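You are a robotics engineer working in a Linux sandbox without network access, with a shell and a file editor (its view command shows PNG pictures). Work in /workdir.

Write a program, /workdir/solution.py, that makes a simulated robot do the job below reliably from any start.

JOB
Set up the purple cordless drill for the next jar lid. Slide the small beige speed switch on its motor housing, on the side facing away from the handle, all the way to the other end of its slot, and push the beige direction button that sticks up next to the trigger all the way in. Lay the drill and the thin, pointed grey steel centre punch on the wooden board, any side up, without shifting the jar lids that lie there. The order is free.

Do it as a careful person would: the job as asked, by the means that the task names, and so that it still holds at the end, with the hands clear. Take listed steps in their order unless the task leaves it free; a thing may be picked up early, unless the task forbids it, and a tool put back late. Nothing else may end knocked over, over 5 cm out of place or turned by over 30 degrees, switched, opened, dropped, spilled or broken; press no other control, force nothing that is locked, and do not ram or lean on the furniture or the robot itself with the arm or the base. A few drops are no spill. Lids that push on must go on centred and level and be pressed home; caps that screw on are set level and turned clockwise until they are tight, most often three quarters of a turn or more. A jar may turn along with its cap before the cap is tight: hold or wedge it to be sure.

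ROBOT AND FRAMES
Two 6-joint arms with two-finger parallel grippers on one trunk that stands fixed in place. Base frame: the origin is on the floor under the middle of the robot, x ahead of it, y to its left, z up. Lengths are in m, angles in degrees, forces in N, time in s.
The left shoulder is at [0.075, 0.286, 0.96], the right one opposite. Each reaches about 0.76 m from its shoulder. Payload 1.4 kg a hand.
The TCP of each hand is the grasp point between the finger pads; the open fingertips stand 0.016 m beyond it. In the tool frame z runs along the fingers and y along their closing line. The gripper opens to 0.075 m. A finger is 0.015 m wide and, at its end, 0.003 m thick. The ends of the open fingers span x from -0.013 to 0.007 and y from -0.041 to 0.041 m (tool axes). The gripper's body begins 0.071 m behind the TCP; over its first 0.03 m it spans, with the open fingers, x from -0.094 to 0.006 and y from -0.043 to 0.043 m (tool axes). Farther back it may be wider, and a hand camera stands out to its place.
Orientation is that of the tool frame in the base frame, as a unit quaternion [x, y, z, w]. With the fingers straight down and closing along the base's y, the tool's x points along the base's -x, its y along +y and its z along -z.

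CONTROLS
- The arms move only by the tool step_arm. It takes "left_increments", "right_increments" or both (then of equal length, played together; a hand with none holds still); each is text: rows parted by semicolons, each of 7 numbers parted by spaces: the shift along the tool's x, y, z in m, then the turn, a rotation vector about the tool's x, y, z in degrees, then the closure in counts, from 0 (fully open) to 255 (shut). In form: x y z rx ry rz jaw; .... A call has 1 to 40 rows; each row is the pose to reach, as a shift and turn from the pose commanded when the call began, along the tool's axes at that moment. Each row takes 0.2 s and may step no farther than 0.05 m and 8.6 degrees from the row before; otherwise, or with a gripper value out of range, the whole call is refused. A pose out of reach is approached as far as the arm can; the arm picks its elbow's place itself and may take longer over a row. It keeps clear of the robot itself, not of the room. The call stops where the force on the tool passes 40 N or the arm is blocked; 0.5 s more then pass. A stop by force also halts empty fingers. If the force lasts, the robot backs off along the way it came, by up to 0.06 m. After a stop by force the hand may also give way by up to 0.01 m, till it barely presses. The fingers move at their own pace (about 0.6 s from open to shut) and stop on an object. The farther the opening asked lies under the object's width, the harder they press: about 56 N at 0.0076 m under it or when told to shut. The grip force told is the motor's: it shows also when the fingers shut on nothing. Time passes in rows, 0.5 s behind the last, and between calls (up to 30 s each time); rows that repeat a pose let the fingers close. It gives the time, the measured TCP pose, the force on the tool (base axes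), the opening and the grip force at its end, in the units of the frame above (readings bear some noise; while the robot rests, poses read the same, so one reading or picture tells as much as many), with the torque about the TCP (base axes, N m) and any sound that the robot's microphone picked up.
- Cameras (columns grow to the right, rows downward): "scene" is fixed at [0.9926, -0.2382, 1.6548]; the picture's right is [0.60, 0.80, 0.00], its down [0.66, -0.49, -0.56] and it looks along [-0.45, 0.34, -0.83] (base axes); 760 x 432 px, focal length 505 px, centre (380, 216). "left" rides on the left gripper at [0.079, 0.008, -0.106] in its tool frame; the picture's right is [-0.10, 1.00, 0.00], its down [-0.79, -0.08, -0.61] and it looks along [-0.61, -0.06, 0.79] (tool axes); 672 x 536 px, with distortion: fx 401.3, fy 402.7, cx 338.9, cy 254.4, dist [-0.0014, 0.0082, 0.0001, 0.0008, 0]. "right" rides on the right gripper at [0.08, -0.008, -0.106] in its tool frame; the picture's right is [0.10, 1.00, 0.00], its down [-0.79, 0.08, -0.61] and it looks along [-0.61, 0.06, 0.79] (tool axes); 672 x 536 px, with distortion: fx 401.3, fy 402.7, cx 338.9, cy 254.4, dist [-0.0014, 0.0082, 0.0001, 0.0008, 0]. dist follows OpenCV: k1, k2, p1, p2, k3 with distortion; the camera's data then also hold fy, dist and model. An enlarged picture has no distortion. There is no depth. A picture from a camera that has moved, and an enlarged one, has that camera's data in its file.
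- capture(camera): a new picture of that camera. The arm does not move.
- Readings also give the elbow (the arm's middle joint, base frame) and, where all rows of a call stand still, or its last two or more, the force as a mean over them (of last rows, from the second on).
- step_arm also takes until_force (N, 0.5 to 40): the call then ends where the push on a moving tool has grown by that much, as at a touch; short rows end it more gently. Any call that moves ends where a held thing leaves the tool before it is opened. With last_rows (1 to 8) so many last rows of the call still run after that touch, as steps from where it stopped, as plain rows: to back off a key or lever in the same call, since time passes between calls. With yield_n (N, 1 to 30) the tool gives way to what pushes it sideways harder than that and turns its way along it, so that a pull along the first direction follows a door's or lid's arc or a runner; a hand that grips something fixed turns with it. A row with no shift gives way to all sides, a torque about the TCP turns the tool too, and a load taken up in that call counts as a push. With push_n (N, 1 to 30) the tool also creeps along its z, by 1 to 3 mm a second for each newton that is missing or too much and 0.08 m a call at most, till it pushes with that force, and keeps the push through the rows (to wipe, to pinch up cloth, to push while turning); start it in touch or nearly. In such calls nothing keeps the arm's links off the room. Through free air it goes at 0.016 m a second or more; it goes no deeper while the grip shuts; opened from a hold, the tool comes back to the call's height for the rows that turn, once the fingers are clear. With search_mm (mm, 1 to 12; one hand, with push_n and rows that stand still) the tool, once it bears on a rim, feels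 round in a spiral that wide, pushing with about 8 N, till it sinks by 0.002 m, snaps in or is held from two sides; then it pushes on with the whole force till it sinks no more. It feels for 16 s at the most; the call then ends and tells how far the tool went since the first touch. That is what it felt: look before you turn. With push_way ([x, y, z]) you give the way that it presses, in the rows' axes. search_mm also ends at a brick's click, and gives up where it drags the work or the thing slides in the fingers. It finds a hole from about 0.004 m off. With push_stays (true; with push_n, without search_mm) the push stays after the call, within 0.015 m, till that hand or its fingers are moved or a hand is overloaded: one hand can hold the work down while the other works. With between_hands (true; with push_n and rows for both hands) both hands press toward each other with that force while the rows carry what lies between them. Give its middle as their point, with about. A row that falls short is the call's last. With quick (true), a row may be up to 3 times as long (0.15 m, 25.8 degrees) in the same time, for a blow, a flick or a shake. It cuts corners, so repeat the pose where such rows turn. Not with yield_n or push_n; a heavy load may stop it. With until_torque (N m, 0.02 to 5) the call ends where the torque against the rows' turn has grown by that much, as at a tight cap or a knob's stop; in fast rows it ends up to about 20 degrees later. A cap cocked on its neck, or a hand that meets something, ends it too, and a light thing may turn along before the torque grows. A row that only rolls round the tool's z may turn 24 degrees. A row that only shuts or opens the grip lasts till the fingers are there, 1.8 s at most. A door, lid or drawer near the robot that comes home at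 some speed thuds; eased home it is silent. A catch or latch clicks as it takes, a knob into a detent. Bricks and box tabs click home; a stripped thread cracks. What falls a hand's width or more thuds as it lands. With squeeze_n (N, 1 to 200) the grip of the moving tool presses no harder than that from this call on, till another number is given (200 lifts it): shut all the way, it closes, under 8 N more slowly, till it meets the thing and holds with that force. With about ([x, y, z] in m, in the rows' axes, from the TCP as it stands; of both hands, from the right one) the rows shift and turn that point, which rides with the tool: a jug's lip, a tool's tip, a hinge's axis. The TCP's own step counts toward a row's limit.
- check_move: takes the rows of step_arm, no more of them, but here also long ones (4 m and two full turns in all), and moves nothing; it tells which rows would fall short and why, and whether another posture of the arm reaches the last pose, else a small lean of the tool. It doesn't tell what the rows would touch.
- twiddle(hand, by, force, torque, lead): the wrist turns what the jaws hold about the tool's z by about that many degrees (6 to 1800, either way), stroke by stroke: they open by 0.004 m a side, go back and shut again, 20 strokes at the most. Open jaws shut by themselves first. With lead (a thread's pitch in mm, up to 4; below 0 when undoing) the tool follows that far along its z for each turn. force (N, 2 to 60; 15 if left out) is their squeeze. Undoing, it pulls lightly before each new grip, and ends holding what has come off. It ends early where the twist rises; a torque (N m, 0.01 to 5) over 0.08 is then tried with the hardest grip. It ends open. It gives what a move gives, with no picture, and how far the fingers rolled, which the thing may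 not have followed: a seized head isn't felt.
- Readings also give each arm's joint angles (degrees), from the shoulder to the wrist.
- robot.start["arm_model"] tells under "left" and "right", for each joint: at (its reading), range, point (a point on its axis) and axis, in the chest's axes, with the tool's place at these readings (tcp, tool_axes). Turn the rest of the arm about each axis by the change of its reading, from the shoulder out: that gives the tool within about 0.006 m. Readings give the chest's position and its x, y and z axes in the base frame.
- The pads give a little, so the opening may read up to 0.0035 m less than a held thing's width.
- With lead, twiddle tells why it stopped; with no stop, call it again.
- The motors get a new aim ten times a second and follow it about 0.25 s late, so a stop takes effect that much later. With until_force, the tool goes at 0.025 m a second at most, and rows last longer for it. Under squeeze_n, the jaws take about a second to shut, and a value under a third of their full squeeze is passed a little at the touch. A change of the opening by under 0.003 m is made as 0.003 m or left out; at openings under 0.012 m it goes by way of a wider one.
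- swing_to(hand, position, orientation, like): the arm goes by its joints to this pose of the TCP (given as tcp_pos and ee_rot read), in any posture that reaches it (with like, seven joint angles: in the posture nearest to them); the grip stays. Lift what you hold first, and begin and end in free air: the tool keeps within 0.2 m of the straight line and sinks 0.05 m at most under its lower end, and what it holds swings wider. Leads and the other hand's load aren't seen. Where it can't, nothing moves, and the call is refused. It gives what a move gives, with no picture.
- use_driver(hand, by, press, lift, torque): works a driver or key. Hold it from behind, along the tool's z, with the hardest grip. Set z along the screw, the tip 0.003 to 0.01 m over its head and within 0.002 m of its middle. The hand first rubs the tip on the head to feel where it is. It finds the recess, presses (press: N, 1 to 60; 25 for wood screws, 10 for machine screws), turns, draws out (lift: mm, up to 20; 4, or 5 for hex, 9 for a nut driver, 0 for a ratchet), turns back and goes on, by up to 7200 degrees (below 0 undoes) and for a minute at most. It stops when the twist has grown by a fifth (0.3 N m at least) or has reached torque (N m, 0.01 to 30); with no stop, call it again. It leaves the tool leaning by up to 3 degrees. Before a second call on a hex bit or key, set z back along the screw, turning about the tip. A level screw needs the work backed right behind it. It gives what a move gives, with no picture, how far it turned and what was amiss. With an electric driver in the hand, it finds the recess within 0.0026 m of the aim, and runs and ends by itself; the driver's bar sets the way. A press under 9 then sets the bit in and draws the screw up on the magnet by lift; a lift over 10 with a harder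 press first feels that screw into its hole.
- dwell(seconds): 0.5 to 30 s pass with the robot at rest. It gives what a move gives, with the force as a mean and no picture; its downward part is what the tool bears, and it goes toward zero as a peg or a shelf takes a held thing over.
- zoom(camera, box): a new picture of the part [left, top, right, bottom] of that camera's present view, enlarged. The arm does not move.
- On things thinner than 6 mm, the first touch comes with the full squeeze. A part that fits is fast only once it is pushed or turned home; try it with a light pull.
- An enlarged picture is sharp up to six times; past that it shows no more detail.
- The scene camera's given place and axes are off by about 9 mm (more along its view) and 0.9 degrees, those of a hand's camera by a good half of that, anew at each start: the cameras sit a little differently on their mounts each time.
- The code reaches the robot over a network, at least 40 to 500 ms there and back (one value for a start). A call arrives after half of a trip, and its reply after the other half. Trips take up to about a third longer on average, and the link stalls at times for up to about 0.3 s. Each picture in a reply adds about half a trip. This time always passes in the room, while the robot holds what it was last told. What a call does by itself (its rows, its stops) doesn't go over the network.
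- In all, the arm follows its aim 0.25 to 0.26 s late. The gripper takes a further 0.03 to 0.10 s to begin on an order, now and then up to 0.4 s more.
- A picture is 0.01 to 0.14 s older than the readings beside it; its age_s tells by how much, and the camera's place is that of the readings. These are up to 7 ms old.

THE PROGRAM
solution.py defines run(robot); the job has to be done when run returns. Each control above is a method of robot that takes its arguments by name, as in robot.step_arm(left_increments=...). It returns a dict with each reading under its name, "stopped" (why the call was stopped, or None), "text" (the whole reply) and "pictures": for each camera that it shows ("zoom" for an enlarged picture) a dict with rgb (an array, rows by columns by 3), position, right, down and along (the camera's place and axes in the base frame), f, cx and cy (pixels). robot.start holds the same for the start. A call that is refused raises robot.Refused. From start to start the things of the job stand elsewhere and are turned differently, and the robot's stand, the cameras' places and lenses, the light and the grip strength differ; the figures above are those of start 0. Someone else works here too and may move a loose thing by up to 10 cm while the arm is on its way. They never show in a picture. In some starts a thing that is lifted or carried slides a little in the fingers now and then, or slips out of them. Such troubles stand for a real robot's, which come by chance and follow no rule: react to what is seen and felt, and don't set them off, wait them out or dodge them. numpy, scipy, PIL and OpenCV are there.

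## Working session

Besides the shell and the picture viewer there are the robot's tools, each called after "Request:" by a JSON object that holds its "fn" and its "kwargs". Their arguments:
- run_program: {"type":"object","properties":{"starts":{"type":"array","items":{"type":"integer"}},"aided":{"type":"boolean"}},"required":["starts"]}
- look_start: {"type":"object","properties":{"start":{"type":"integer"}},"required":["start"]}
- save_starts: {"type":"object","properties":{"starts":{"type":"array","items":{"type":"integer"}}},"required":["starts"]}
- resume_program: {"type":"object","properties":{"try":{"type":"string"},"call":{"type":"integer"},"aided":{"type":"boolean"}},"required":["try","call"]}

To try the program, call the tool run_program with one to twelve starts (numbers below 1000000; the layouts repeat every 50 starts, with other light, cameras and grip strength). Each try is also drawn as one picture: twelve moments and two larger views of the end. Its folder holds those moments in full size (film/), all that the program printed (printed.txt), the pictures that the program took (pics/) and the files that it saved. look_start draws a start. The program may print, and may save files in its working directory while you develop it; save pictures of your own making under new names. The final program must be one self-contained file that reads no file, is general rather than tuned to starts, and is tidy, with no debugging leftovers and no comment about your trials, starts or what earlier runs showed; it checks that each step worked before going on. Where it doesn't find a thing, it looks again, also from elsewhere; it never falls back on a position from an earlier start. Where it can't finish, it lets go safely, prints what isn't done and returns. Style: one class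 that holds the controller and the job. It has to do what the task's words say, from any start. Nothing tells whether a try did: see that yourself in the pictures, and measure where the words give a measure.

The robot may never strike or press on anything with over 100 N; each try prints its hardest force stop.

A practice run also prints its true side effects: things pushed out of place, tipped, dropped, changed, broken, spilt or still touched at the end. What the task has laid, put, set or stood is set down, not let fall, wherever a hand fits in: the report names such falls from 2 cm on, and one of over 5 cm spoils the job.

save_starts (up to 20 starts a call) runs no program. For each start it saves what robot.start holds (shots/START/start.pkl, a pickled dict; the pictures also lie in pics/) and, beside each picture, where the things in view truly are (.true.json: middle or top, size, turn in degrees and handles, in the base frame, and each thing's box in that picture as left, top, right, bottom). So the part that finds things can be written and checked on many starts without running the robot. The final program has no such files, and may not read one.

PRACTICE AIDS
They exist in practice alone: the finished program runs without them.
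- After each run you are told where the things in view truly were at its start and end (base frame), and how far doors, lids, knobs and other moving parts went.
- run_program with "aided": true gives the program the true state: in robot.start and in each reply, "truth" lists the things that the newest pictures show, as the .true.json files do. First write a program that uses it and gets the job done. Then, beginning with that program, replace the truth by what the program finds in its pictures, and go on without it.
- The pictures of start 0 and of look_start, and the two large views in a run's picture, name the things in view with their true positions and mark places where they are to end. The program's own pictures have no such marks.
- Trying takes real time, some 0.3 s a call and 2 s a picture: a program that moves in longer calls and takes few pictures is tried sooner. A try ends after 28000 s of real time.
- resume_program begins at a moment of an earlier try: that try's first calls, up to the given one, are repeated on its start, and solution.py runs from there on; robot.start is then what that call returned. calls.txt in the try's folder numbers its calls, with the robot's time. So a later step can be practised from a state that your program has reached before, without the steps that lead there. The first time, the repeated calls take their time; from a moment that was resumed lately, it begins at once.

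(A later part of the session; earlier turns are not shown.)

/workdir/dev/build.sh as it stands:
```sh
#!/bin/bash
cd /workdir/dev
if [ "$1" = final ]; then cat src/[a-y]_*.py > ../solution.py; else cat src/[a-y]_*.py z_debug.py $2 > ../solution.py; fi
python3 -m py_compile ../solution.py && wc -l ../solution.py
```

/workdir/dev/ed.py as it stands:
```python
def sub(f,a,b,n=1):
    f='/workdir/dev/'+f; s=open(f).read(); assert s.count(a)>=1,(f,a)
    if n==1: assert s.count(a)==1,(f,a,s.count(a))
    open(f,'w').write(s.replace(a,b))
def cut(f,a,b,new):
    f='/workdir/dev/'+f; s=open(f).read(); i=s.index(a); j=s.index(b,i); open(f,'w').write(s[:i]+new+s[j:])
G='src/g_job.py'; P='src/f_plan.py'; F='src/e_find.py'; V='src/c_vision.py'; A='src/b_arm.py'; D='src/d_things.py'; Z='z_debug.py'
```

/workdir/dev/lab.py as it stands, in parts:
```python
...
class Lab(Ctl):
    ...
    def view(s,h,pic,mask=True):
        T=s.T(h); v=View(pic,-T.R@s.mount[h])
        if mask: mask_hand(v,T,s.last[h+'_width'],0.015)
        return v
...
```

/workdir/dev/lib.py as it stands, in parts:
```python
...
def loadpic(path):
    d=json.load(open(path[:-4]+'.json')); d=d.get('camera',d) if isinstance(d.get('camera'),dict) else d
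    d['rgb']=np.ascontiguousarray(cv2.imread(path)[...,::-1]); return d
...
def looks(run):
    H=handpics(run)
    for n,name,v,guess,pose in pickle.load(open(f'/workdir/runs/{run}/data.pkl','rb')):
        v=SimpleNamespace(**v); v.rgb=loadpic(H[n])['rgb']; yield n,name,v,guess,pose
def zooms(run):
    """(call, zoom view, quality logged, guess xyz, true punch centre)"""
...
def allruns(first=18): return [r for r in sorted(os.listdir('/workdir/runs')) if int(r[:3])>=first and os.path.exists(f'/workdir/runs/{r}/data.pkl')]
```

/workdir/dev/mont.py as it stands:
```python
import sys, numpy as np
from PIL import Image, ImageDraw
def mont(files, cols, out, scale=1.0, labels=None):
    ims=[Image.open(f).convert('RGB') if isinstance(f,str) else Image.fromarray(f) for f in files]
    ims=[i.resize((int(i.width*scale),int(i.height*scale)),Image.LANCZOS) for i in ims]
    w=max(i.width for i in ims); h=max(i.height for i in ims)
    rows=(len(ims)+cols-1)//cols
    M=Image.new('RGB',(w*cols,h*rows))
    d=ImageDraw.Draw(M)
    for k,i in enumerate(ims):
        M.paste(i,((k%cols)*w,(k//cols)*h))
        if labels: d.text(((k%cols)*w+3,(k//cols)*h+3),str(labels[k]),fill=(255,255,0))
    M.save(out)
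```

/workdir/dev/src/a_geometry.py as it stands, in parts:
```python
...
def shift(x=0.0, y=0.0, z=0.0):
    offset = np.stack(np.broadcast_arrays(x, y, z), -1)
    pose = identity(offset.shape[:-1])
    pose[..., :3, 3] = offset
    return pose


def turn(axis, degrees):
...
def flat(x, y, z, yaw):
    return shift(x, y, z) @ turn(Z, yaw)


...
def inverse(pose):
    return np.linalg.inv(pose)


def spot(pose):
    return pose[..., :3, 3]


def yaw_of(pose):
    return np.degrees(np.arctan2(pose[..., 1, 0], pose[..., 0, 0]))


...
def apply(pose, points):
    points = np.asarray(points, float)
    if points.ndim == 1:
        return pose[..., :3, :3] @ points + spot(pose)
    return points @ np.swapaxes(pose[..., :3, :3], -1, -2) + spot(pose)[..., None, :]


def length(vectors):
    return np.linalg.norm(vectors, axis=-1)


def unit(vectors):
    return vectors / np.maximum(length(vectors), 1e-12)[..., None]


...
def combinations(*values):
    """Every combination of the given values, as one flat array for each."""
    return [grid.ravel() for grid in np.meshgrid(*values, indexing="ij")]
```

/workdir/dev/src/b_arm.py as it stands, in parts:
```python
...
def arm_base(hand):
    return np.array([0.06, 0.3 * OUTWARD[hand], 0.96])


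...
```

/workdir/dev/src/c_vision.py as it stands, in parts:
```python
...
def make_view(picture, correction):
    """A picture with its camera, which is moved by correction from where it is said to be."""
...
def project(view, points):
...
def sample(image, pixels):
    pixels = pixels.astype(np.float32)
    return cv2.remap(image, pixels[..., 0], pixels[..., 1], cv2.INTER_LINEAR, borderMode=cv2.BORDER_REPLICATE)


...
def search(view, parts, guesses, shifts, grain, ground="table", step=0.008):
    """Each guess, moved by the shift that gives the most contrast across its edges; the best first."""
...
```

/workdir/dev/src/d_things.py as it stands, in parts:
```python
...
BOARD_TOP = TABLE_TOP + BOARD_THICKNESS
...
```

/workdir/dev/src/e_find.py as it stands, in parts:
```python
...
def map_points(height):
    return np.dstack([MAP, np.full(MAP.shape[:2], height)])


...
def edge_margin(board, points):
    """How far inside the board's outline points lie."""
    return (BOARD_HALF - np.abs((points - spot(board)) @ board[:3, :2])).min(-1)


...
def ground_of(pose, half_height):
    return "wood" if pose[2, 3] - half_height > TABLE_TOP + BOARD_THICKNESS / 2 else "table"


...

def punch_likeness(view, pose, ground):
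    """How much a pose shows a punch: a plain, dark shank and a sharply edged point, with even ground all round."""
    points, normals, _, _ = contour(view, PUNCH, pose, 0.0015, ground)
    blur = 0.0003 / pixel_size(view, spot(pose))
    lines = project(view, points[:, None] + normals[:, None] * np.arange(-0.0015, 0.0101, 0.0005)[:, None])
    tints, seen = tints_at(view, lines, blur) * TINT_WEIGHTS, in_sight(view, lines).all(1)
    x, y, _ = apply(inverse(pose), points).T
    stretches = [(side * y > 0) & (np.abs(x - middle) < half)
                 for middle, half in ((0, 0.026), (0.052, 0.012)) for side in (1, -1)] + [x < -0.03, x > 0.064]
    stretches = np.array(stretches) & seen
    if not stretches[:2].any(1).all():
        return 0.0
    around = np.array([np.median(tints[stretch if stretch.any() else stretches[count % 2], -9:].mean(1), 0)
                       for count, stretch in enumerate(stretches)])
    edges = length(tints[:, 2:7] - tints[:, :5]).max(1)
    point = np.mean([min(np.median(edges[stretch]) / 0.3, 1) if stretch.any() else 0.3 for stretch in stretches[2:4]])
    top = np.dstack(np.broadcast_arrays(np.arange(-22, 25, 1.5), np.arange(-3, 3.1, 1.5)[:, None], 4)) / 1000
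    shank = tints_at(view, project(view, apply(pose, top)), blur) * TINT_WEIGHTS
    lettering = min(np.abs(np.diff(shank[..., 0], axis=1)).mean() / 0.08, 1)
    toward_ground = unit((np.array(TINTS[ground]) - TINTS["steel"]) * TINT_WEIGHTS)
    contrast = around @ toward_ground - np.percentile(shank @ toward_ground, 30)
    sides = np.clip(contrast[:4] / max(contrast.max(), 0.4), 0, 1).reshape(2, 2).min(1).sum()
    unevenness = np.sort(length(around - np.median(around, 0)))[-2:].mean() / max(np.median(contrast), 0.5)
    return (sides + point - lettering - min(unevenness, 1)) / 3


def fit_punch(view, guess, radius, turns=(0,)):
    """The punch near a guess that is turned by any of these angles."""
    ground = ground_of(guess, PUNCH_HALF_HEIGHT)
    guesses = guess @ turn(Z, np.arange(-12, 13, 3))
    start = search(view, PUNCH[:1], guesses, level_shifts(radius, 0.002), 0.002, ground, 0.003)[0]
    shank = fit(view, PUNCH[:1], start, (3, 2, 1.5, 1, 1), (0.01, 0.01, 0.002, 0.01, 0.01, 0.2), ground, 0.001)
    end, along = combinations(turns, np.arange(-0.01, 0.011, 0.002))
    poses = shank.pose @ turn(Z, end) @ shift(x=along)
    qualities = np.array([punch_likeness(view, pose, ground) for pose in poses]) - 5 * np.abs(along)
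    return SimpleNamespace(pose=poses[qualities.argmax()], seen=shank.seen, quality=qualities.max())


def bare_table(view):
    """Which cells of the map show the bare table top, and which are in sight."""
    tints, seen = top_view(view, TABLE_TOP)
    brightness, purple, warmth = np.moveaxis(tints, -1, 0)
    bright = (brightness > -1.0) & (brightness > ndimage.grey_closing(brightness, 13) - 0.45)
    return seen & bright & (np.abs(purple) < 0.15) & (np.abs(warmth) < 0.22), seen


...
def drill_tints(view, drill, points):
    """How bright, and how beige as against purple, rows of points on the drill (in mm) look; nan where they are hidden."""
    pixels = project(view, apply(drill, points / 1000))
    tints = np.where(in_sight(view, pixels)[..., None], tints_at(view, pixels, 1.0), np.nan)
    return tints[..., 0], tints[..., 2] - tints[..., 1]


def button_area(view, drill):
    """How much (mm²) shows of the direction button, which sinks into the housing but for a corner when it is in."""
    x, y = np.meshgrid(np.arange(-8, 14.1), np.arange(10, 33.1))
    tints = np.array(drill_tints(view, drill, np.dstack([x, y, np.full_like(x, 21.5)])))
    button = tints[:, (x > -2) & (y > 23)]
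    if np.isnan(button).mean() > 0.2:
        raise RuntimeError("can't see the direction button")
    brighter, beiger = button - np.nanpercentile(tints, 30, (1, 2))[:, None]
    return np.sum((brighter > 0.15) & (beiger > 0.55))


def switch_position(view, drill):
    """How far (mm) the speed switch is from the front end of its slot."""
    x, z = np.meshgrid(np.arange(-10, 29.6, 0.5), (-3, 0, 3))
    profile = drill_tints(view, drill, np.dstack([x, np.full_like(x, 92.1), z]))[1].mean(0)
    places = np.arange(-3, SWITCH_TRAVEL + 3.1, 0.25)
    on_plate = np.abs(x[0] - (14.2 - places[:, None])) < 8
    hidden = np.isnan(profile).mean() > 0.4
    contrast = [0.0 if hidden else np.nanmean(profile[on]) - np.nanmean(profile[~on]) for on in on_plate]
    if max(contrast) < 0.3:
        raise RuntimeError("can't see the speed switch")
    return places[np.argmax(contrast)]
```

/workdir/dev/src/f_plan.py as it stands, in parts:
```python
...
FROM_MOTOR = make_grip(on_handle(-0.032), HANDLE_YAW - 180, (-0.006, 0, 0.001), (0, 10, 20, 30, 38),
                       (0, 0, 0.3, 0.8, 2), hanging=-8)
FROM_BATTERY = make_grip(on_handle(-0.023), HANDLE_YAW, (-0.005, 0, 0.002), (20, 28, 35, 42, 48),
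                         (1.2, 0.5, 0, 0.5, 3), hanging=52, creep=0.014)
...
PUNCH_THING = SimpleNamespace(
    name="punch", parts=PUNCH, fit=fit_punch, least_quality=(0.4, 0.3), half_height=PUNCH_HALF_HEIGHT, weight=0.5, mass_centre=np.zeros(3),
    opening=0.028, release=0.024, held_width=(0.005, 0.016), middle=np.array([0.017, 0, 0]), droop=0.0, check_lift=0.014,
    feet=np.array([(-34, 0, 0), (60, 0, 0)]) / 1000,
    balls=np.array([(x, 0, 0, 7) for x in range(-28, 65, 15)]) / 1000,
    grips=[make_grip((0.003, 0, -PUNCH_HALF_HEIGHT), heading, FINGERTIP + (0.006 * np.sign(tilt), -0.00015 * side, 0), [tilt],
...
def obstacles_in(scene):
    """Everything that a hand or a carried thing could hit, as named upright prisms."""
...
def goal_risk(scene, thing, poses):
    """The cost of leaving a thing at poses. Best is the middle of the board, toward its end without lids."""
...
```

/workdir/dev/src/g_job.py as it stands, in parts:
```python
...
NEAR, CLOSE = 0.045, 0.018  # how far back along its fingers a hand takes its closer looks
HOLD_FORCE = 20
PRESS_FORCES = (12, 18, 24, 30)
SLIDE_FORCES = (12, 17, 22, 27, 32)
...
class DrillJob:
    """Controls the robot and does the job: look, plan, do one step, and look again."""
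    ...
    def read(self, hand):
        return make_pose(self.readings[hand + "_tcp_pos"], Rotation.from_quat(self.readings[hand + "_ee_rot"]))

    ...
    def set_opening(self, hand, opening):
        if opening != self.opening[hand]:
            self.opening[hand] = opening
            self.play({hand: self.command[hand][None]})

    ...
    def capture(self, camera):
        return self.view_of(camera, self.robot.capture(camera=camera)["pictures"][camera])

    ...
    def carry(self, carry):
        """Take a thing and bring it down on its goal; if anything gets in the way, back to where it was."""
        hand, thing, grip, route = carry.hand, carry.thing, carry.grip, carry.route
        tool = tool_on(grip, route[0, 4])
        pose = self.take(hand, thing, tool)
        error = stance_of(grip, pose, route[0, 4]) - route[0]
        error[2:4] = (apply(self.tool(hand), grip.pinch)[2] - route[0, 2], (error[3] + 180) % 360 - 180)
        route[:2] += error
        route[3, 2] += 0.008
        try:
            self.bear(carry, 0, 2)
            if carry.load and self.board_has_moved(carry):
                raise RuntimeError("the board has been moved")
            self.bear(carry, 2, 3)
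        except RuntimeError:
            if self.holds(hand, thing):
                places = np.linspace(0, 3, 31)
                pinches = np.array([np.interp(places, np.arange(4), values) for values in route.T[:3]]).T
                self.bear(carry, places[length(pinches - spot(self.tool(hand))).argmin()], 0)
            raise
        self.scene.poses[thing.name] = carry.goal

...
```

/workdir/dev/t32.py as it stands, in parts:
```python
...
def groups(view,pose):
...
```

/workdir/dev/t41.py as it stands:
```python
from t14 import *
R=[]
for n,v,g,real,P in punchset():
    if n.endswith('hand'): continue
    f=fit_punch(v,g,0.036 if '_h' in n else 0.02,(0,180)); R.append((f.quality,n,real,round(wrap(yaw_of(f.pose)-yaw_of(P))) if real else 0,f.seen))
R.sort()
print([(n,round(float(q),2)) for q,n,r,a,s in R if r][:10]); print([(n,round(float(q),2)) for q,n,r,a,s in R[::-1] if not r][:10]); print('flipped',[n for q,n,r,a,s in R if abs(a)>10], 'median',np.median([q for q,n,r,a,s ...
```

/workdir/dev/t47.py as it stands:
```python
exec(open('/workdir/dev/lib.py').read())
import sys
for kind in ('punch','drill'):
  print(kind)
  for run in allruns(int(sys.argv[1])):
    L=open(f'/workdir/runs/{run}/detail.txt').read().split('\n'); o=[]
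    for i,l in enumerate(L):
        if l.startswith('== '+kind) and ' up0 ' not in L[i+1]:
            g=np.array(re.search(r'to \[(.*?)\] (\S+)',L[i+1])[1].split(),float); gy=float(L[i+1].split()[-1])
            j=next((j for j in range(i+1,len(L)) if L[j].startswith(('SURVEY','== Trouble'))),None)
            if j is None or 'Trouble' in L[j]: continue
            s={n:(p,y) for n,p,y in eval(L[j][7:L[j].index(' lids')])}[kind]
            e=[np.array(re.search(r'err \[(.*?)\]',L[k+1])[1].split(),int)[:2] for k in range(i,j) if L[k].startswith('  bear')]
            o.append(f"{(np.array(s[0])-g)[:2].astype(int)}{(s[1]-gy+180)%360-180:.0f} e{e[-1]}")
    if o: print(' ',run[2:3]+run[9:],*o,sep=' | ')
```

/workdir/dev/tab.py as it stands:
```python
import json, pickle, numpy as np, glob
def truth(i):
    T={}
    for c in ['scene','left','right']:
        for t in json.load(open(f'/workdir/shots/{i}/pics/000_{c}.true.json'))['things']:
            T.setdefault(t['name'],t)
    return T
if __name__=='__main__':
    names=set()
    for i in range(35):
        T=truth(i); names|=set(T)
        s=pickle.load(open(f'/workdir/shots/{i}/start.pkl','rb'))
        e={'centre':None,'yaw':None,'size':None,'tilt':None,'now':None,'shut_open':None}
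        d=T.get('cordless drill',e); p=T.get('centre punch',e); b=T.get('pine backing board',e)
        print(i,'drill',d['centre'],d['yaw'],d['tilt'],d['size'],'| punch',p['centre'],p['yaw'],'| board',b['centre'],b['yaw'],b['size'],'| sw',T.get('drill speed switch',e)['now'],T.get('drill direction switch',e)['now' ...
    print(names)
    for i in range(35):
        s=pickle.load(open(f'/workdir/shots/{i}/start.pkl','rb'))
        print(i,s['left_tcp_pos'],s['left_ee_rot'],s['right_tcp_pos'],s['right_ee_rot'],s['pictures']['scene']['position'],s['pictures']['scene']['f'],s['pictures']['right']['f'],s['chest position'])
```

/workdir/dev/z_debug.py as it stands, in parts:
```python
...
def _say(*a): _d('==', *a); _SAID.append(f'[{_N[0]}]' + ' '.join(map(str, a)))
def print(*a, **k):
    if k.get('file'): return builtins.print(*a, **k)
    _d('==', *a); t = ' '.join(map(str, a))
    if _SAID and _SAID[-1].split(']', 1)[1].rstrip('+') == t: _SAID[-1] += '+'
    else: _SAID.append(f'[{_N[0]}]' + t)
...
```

View /workdir/view/a.jpg

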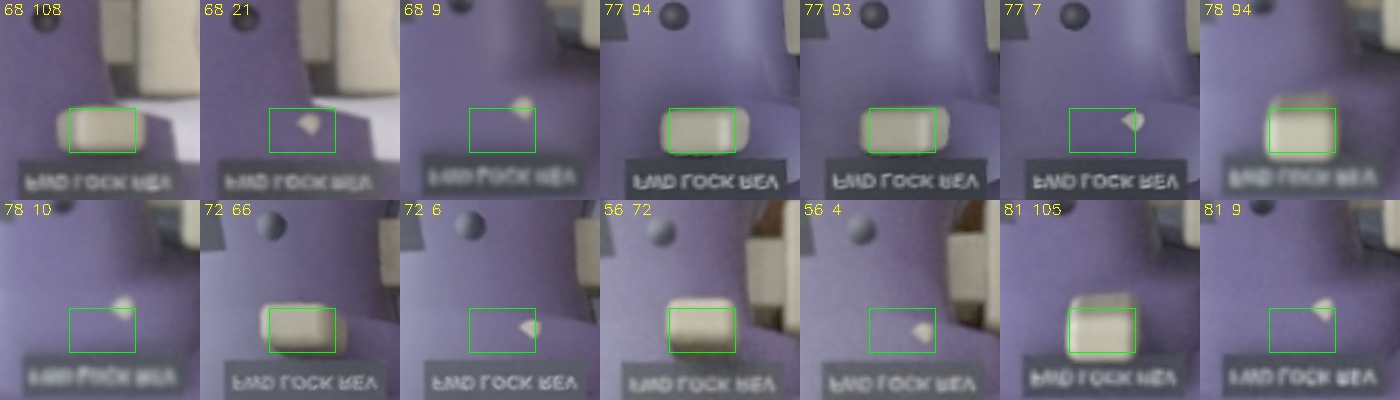

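```bash
cd /workdir/dev; python3 - <<'E'
from ed import *
cut(F,"    x, y = np.meshgrid(np.arange(-8, 14.1)","\n\ndef switch_position",'''    x, y = np.meshgrid(np.arange(-8, 14.1), np.arange(10, 33.1))
    tints = np.array(drill_tints(view, drill, np.dstack([x, y, np.full_like(x, 21.5)])))
    around, middle = (x > -2) & (y > 23), (np.abs(x - 6) < 4) & (y > 26)
    if np.isnan(tints[:, around]).mean() > 0.2:
        raise RuntimeError("can't see the direction button")
    brighter, beiger = tints - np.nanpercentile(tints, 30, (1, 2), keepdims=True)
    patches = ndimage.label((brighter > 0.15) & (beiger > 0.55) & around)[0]
    return np.sum(np.isin(patches, patches[middle]) & (patches > 0))
''')
E
cat > t52.py <<'E'
exec(open('/workdir/dev/lib.py').read())
A=[]
for run in allruns(23):
    want={}
    for l in open(f'/workdir/runs/{run}/detail.txt'):
        if 'capture' in l: n=int(l.split()[1])
        if 'button area' in l: want[n]=l.split()[-1]
    if want: A+=[int(button_area(v,pose)) for n,name,v,g,pose in looks(run) if n in want]
print(sorted(A))
E
python3 t52.py; python3 t47.py 26 | cut -c1-120
```

```text
[0, 0, 0, 0, 0, 0, 0, 0, 0, 0, 0, 0, 0, 0, 0, 0, 0, 0, 4, 6, 6, 7, 7, 7, 7, 7, 7, 7, 7, 8, 8, 8, 8, 8, 9, 10, 10, 10, 63, 65, 66, 66, 71, 72, 72, 77, 77, 78, 78, 79, 79, 81, 82, 83, 84, 85, 87, 88, 90, 91, 93, 94, 94, 94, 94, 98, 98, 100, 104, 104, 104, 105, 108]
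punch
  | 650 | [-3 10]1 e[ 1 -1]
  | 652 | [-4 -4]-3 e[ 0 -3]
  | 655 | [-1 -9]0 e[ 1 -2]
  | 656 | [ -6 -10]-7 e[ 1 -1]
  | 658 | [ 3 -5]-6 e[ 1 -1]
  | 659 | [ 2 -9]0 e[ 1 -1]
  | 660 | [-3 -1]1 e[2 0]
  | 662 | [-9 -2]-3 e[ 0 -1]
  | 664 | [-2 -7]-5 e[ 0 -3]
  | 665 | [8 3]-2 e[ 0 -3]
  | 666 | [-3  0]-3 e[ 0 -1]
  | 667 | [-16 -11]-5 e[ 1 -3]
  | 768 | [-9  4]-1 e[ 1 -1]
  | 770 | [-3  3]1 e[ 0 -1]
  | 772 | [-4  1]-4 e[ 1 -2]
  | 774 | [-5 -1]-2 e[1 0]
  | 777 | [-4  0]3 e[-1 -1]
  | 778 | [-5  4]-2 e[1 0]
  | 779 | [-10  -4]0 e[ 0 -2]
  | 780 | [-9  2]0 e[-1  0]
  | 781 | [-10  -2]-4 e[-1 -1]
  | 783 | [-8  6]0 e[ 0 -2]
drill
  | 650 | [-6  0]0 e[0 4] | [-8 16]-1 e[-12   0]
  | 652 | [-9 11]0 e[-1  5] | [-5  3]-3 e[-6 -3]
  | 655 | [4 2]1 e[0 5] | [-1 -8]-1 e[-12  -3]
  | 656 | [-19   5]-4 e[-4 -3]
  | 658 | [ 1 11]-1 e[-3  6] | [-6  1]-7 e[-1 -6]
  | 659 | [10 -6]-1 e[1 6] | [-5 -8]-2 e[-14  -4]
  | 660 | [-4  2]-1 e[-3  4] | [1 2]0 e[3 3]
  | 662 | [-3 -3]0 e[-4  1] | [-8  5]-4 e[-2 -3]
  | 664 | [-4 23]-1 e[0 8] | [-3  8]-2 e[-2  5]
  | 665 | [-4 -4]-1 e[0 6] | [-1  8]-2 e[-3 -4]
  | 666 | [ 1 18]1 e[-2  7] | [-2  3]-5 e[-8 -5]
  | 667 | [-12 -22]2 e[-2 -7] | [-13   8]-7 e[0 3]
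  | 768 | [-4 11]-1 e[-1  5] | [-5  2]0 e[-2  8]
  | 770 | [ 5 -1]-2 e[1 6] | [3 3]0 e[-4 -1]
  | 772 | [-15   6]0 e[-4  1] | [-7  4]-4 e[-2 -5]
  | 774 | [-20  19]-3 e[-7  2] | [-5  1]1 e[-2  5]
  | 777 | [-2  4]-1 e[11  0] | [-1  6]3 e[1 3]
  | 778 | [-16   8]0 e[-5  6] | [-8 -3]-2 e[-7  3]
  | 779 | [-14  -7]-4 e[-4 -2] | [-10   3]-3 e[-6 -4]
  | 780 | [-4 16]-1 e[-1  6] | [-13   4]0 e[-5  6]
  | 781 | [-11   8]-2 e[-2  1] | [-3  0]-3 e[-4  1]
  | 783 | [-12   8]-3 e[-3  4] | [-8 -2]1 e[-10  -2]
```

```bash
cd /workdir/dev; cat > t53.py <<'E'
exec(open('/workdir/dev/lib.py').read())
import sys
R={}
for run in allruns(int(sys.argv[1])):
    L=open(f'/workdir/runs/{run}/detail.txt').read().split('\n')
    for i,l in enumerate(L):
        if l.startswith(('== punch','== drill')) and ' up0 ' not in L[i+1]:
            kind,hg=l.split()[1:3]; hand='left' if hg[0]=='l' else 'right'; head=float(hg[1:])
            g=np.array(re.search(r'to \[(.*?)\] (\S+)',L[i+1])[1].split(),float); gy=float(L[i+1].split()[-1]); t0,t1=map(float,re.search(r't(\S+)>(\S+)',L[i+1]).groups())
            j=next((j for j in range(i+1,len(L)) if L[j].startswith(('SURVEY','== Trouble'))),None)
            if j is None or 'Trouble' in L[j]: continue
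            s={n:(p,y) for n,p,y in eval(L[j][7:L[j].index(' lids')])}[kind]
            e=(np.array(s[0])-g)[:2]; rad=unit(g[:2]/1000-arm_base(hand)[:2]); h=np.array([np.cos(np.radians(gy+head)),np.sin(np.radians(gy+head))])
            R.setdefault(kind+(hg[1:] if kind=='drill' else ''),[]).append((e,rad,h,t0,t1,(s[1]-gy+180)%360-180))
for k,v in R.items():
    A=np.vstack([np.c_[rad,h,[-h[1],h[0]],h*(t1-t0)/30] for e,rad,h,t0,t1,y in v]); b=np.concatenate([x[0] for x in v])
    for n in (1,2,4):
        c=np.linalg.lstsq(A[:,:n],b,rcond=None)[0]; print(k,len(v),'rms %.1f ->'%b.__pow__(2).mean()**.5,'%.1f'%(b-A[:,:n]@c).std(),c.round(1))
    print('  yaw',np.mean([x[5] for x in v]).round(1),np.std([x[5] for x in v]).round(1))
E
python3 t53.py 25
```

```text
punch 28 rms 6.9 -> 5.9 [-4.4]
punch 28 rms 6.9 -> 5.8 [-3.5 -2.3]
punch 28 rms 6.9 -> 5.8 [-3.1 -2.4  0.7  0. ]
  yaw -8.0 33.0
drill-102 31 rms 10.0 -> 10.0 [-1.7]
drill-102 31 rms 10.0 -> 7.7 [-5.9  9.9]
drill-102 31 rms 10.0 -> 7.6 [-4.3  5.5  1.3 -5.4]
  yaw -1.2 2.1
drill78 23 rms 6.4 -> 5.2 [-5.2]
drill78 23 rms 6.4 -> 5.2 [-5.9  1. ]
drill78 23 rms 6.4 -> 5.2 [-6.1  1.   1.   2.2]
  yaw -1.7 1.9
```

```bash
cd /workdir/dev; python3 - <<'E'
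from ed import *
sub(P,"(0, 0, 0.3, 0.8, 2), hanging=-8)","(0, 0, 0.3, 0.8, 2), hanging=-8, creep=-0.009)")
sub(G,"""        route[3, 2] += 0.008
""","""        route[2:, :2] += SHORTFALL * unit(route[3, :2] - arm_base(hand)[:2])
        route[3, 2] += 0.008
""")
sub(G,"HOLD_FORCE = 20\n","SHORTFALL = 0.005  # an outstretched hand sags toward its shoulder by about this much more than is read\nHOLD_FORCE = 20\n")
E
cat > t54.py <<'E'
# punch flips in surveys (aided runs)
exec(open('/workdir/dev/lib.py').read())
import sys
n=0
for run in allruns(int(sys.argv[1])):
    P=None;q=[]
    for l in open(f'/workdir/runs/{run}/detail.txt'):
        m=re.search(r'# (\d+) capture.* P=\(\[(.*?)\], (.*?),',l)
        if m: P=(np.array(eval(m[2])),float(m[3])); c=m[1]; q=[]
        if 'punch?' in l: q.append(l.split()[2])
        if l.startswith('SURVEY') and P:
            p,y={n:(p,y) for n,p,y in eval(l[7:l.index(' lids')])}['punch']; n+=1
            if abs((y-P[1])%360-180)>15 and length((np.array(p)-P[0])[:2])<40: print(run,c,p,y,P,q)
print(n)
E
python3 t54.py 25; python3 t47.py 25 | grep -E '\]-?1[0-9][0-9] '
```

```text
025_start61 6 [228, 120, 765] 124 (array([241, 111, 765]), 128.0) ['0.79']
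025_start61 165 [514, 180, 798] -89 (array([522, 198, 798]), -89.0) ['0.75']
026_start56 173 [531, 269, 798] -79 (array([536, 263, 798]), -79.0) ['0.65']
114
  | 561 | [-7  3]-179 e[ 0 -1]
```

```bash
cd /workdir/dev; cat > t55.py <<'E'
exec(open('/workdir/dev/lib.py').read())
import sys
tiles=[]
for a in sys.argv[1:]:
    run,want=a.split(':')
    for n,f,C,q,xyz,P in zooms(run):
        if n==int(want) and q>.5:
            v=make_view(loadpic(f),C); r=fit_punch(v,flat(*xyz,yaw_of(P)),0.02,(0,)); s=fit_punch(v,flat(*xyz,yaw_of(P)+180),0.02,(0,)); print(run,n,r.quality,s.quality)
            x,y=np.meshgrid(np.arange(-85,85,.25),np.arange(-20,20,.25)); px=project(v,apply(r.pose,np.dstack([x,y,0*x])/1000))
            tiles.append((255*(sample(v.rgb,px)/255.)**.7).astype(np.uint8))
while len(tiles)%2: tiles.append(tiles[0]*0)
cv2.imwrite('/workdir/view/a.jpg',np.vstack([np.hstack(tiles[i:i+2]) for i in range(0,len(tiles),2)])[...,::-1])
E
python3 t55.py 025_start61:6 025_start61:165 026_start56:173 026_start56:6
```

```text
025_start61 6 0.7510795373290543 0.806339628466331
025_start61 165 0.674281364635227 0.6493834704230582
026_start56 173 0.6902771416260619 0.4914537113451578
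026_start56 6 0.748678338425347 0.5272268140301314
```

View /workdir/view/a.jpg

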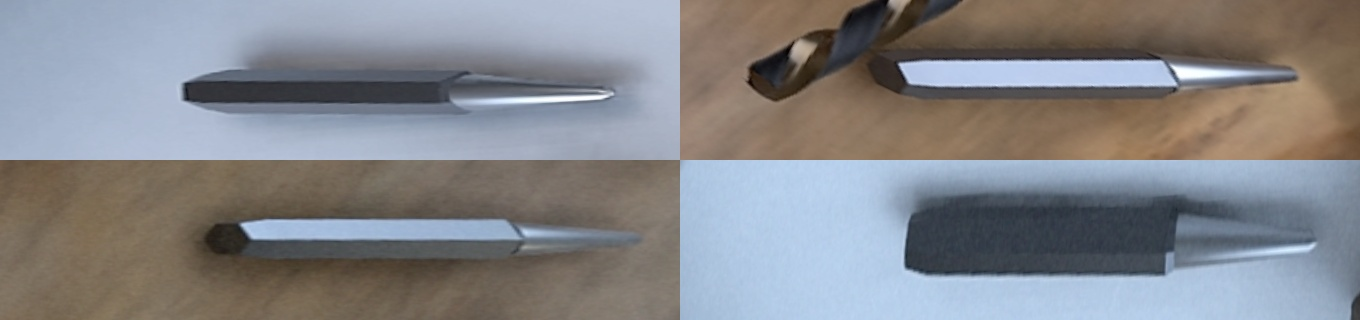

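```bash
cd /workdir/dev; cat > t56.py <<'E'
exec(open('/workdir/dev/lib.py').read())
import sys,inspect
src=open('src/e_find.py').read(); src=src[src.index('def punch_likeness'):src.index('def fit_punch')].replace('def punch_likeness','def parts_of').replace('    return (sides','    print("  sides %.2f point %.2f lett %.2f unev %.2f"%(sides,point,lettering,unevenness),stretches.sum(1))\n    return (sides'); exec(src)
for a in sys.argv[1:]:
    run,want=a.split(':')
    for n,f,C,q,xyz,P in zooms(run):
        if n==int(want) and q>.5:
            v=make_view(loadpic(f),C); r=fit_punch(v,flat(*xyz,yaw_of(P)),0.02,(0,)); s=fit_punch(v,flat(*xyz,yaw_of(P)+180),0.02,(0,)); print(run,n,(1000*spot(inverse(r.pose)@s.pose)).round())
            for t in (r,s): parts_of(v,t.pose,ground_of(t.pose,.005))
E
python3 t56.py 025_start61:6 025_start61:165 026_start56:173
```

```text
025_start61 6 [12.  0.  0.]
  sides 1.82 point 0.66 lett 0.14 unev 0.08 [34 35 16 16 15  8]
  sides 1.88 point 1.00 lett 0.21 unev 0.10 [35 35 16 16 15  8]
025_start61 165 [ 1.  0. -0.]
  sides 1.64 point 1.00 lett 0.16 unev 0.34 [35 35 16 16 12  7]
  sides 1.77 point 0.64 lett 0.16 unev 0.19 [34 35 16 16 12  8]
026_start56 173 [ 3. -0. -0.]
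  sides 1.62 point 0.98 lett 0.16 unev 0.28 [35 35 16 16 15  8]
  sides 1.78 point 0.15 lett 0.16 unev 0.24 [34 35 16 16 15  8]
```

```bash
cd /workdir/dev; python3 - <<'E'
from ed import *
cut(F,"    end, along = combinations(turns","\n\ndef bare_table",'''    along = np.arange(-0.01, 0.011, 0.002)
    ends = [shank.pose @ turn(Z, angle) @ shift(x=along) for angle in turns]
    qualities = np.array([[punch_likeness(view, pose, ground) for pose in poses] for poses in ends]) - 5 * np.abs(along)
    end = qualities.mean(1).argmax()
    return SimpleNamespace(pose=ends[end][qualities[end].argmax()], seen=shank.seen, quality=qualities[end].max())
''')
E
cat > t57.py <<'E'
exec(open('/workdir/dev/lib.py').read())
import sys
Q=[]
for run in allruns(int(sys.argv[1])):
    if run.startswith('027'): continue
    for n,f,C,q,xyz,P in zooms(run):
        if P is not None and q>.45 and length((spot(P)-xyz)[:2])<.03:
            v=make_view(loadpic(f),C); r=fit_punch(v,flat(*xyz,yaw_of(P)+180),0.02,(0,180)); Q.append(r.quality)
            if abs((yaw_of(r.pose)-yaw_of(P)+180)%360-180)>15: print('flip',run,n,r.quality)
print(len(Q),np.sort(Q)[:12])
E
python3 t57.py 25 & python3 t41.py; wait
```

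```text
118 [0.474 0.486 0.486 0.486 0.487 0.487 0.488 0.488 0.49  0.491 0.491 0.492]
[('019_19_z079', 0.56), ('019_19_z102', 0.58), ('019_19_z010', 0.58), ('019_40_h13', 0.62), ('019_4_h85', 0.64), ('015_4_zcen', 0.65), ('019_4_h82', 0.67), ('019_4_z156', 0.67), ('019_4_z195', 0.67), ('019_4_z227', 0.68)]
[('019_4_h349', 0.46), ('019_4_z162', 0.43), ('019_1_z006', 0.41), ('018_21_z054', 0.39), ('019_4_z006', 0.39), ('018_21_z229', 0.38), ('015_1_zcha', 0.35), ('019_4_z229', 0.35), ('019_19_z008', 0.33), ('019_4_z158', 0.31)]
flipped [] median 0.7683647266843806
```

```bash
cd /workdir/dev; cat > z_faults.py <<'E'

# ===== fault injection, development only =====
import os
_MODES = _MODES_HERE
_m = re.findall(r'start(\d+)', os.getcwd())
_MODE = [None]; _FIRED = [False]
def _pick(robot):
    D = [t for t in robot.start['truth'] if t['name'] == 'centre punch']
    key = int(_m[-1]) if _m else int(1e4 * robot.start['left_tcp_pos'][0])
    _MODE[0] = _MODES[key % len(_MODES)]; _say('FAULT', _MODE[0], os.getcwd()[-12:] if not _m else '')
_fp, _fd, _bear, _next, _run = DrillJob.find_punch, find_drill, DrillJob.bear, DrillJob.do_next_step, run
def _find_punch(j, camera, view, board):
    return None if _MODE[0] == 'blindP' and camera == 'scene' and not j.scene.poses else _fp(j, camera, view, board)
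def find_drill(view, board):
    if _MODE[0] == 'blindD' and view.eye[2] > 1.5 and not _FIRED[0]: return None
    r = _fd(view, board); _FIRED[0] |= _MODE[0] == 'blindD' and r is not None; return r
def _bear2(j, c, a, b):
    kind = 'dropP' if c.thing is PUNCH_THING else 'drop1' if c.grip is FROM_MOTOR else 'drop2' if c.grip is FROM_BATTERY else ''
    if _MODE[0].startswith(kind or '-') and not _FIRED[0] and (a, b) == (0, 2):
        _FIRED[0] = True; a = float(_MODE[0][5:]); _bear(j, c, 0, a); _say('drop')
        try: j.set_opening(c.hand, 0.07)
        except RuntimeError: pass
        j.set_opening(c.hand, 0.0)
    return _bear(j, c, a, b)
def _next2(j):
    s = j.scene
    if not _FIRED[0]:
        if _MODE[0] == 'movedD' and np.isfinite(goal_risk(s, PUNCH_THING, s.poses['punch'])):
            _FIRED[0] = True; s.poses['drill'] = shift(-0.06, -0.05) @ s.poses['drill'] @ turn(Z, 15); s.obstacles = obstacles_in(s)
        if _MODE[0] == 'movedB':
            _FIRED[0] = True; T = shift(-0.03, 0.06); s.board = T @ s.board; s.lids = [apply(T, l) for l in s.lids]; s.obstacles = obstacles_in(s)
            s.support[BOARD_TOP] = edge_margin(s.board, map_points(BOARD_TOP)) - 0.008
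    return _next(j)
DrillJob.find_punch, DrillJob.bear, DrillJob.do_next_step = _find_punch, _bear2, _next2
def run(robot): _pick(robot); _run(robot)
E
cat > faults.sh <<'E'
# usage: faults.sh "['blindP','drop11.5']"  (mode = list[start % len])
cd /workdir/dev; sed "s/_MODES_HERE/$1/" z_faults.py > /tmp/zf.py; ./build.sh dev /tmp/zf.py
E
bash faults.sh "['blindP','blindD','movedD','movedB','dropP1.5','drop11.5','drop21.5']"; cp -r src bak/src_ctx7c
```

```text
1822 ../solution.py
```

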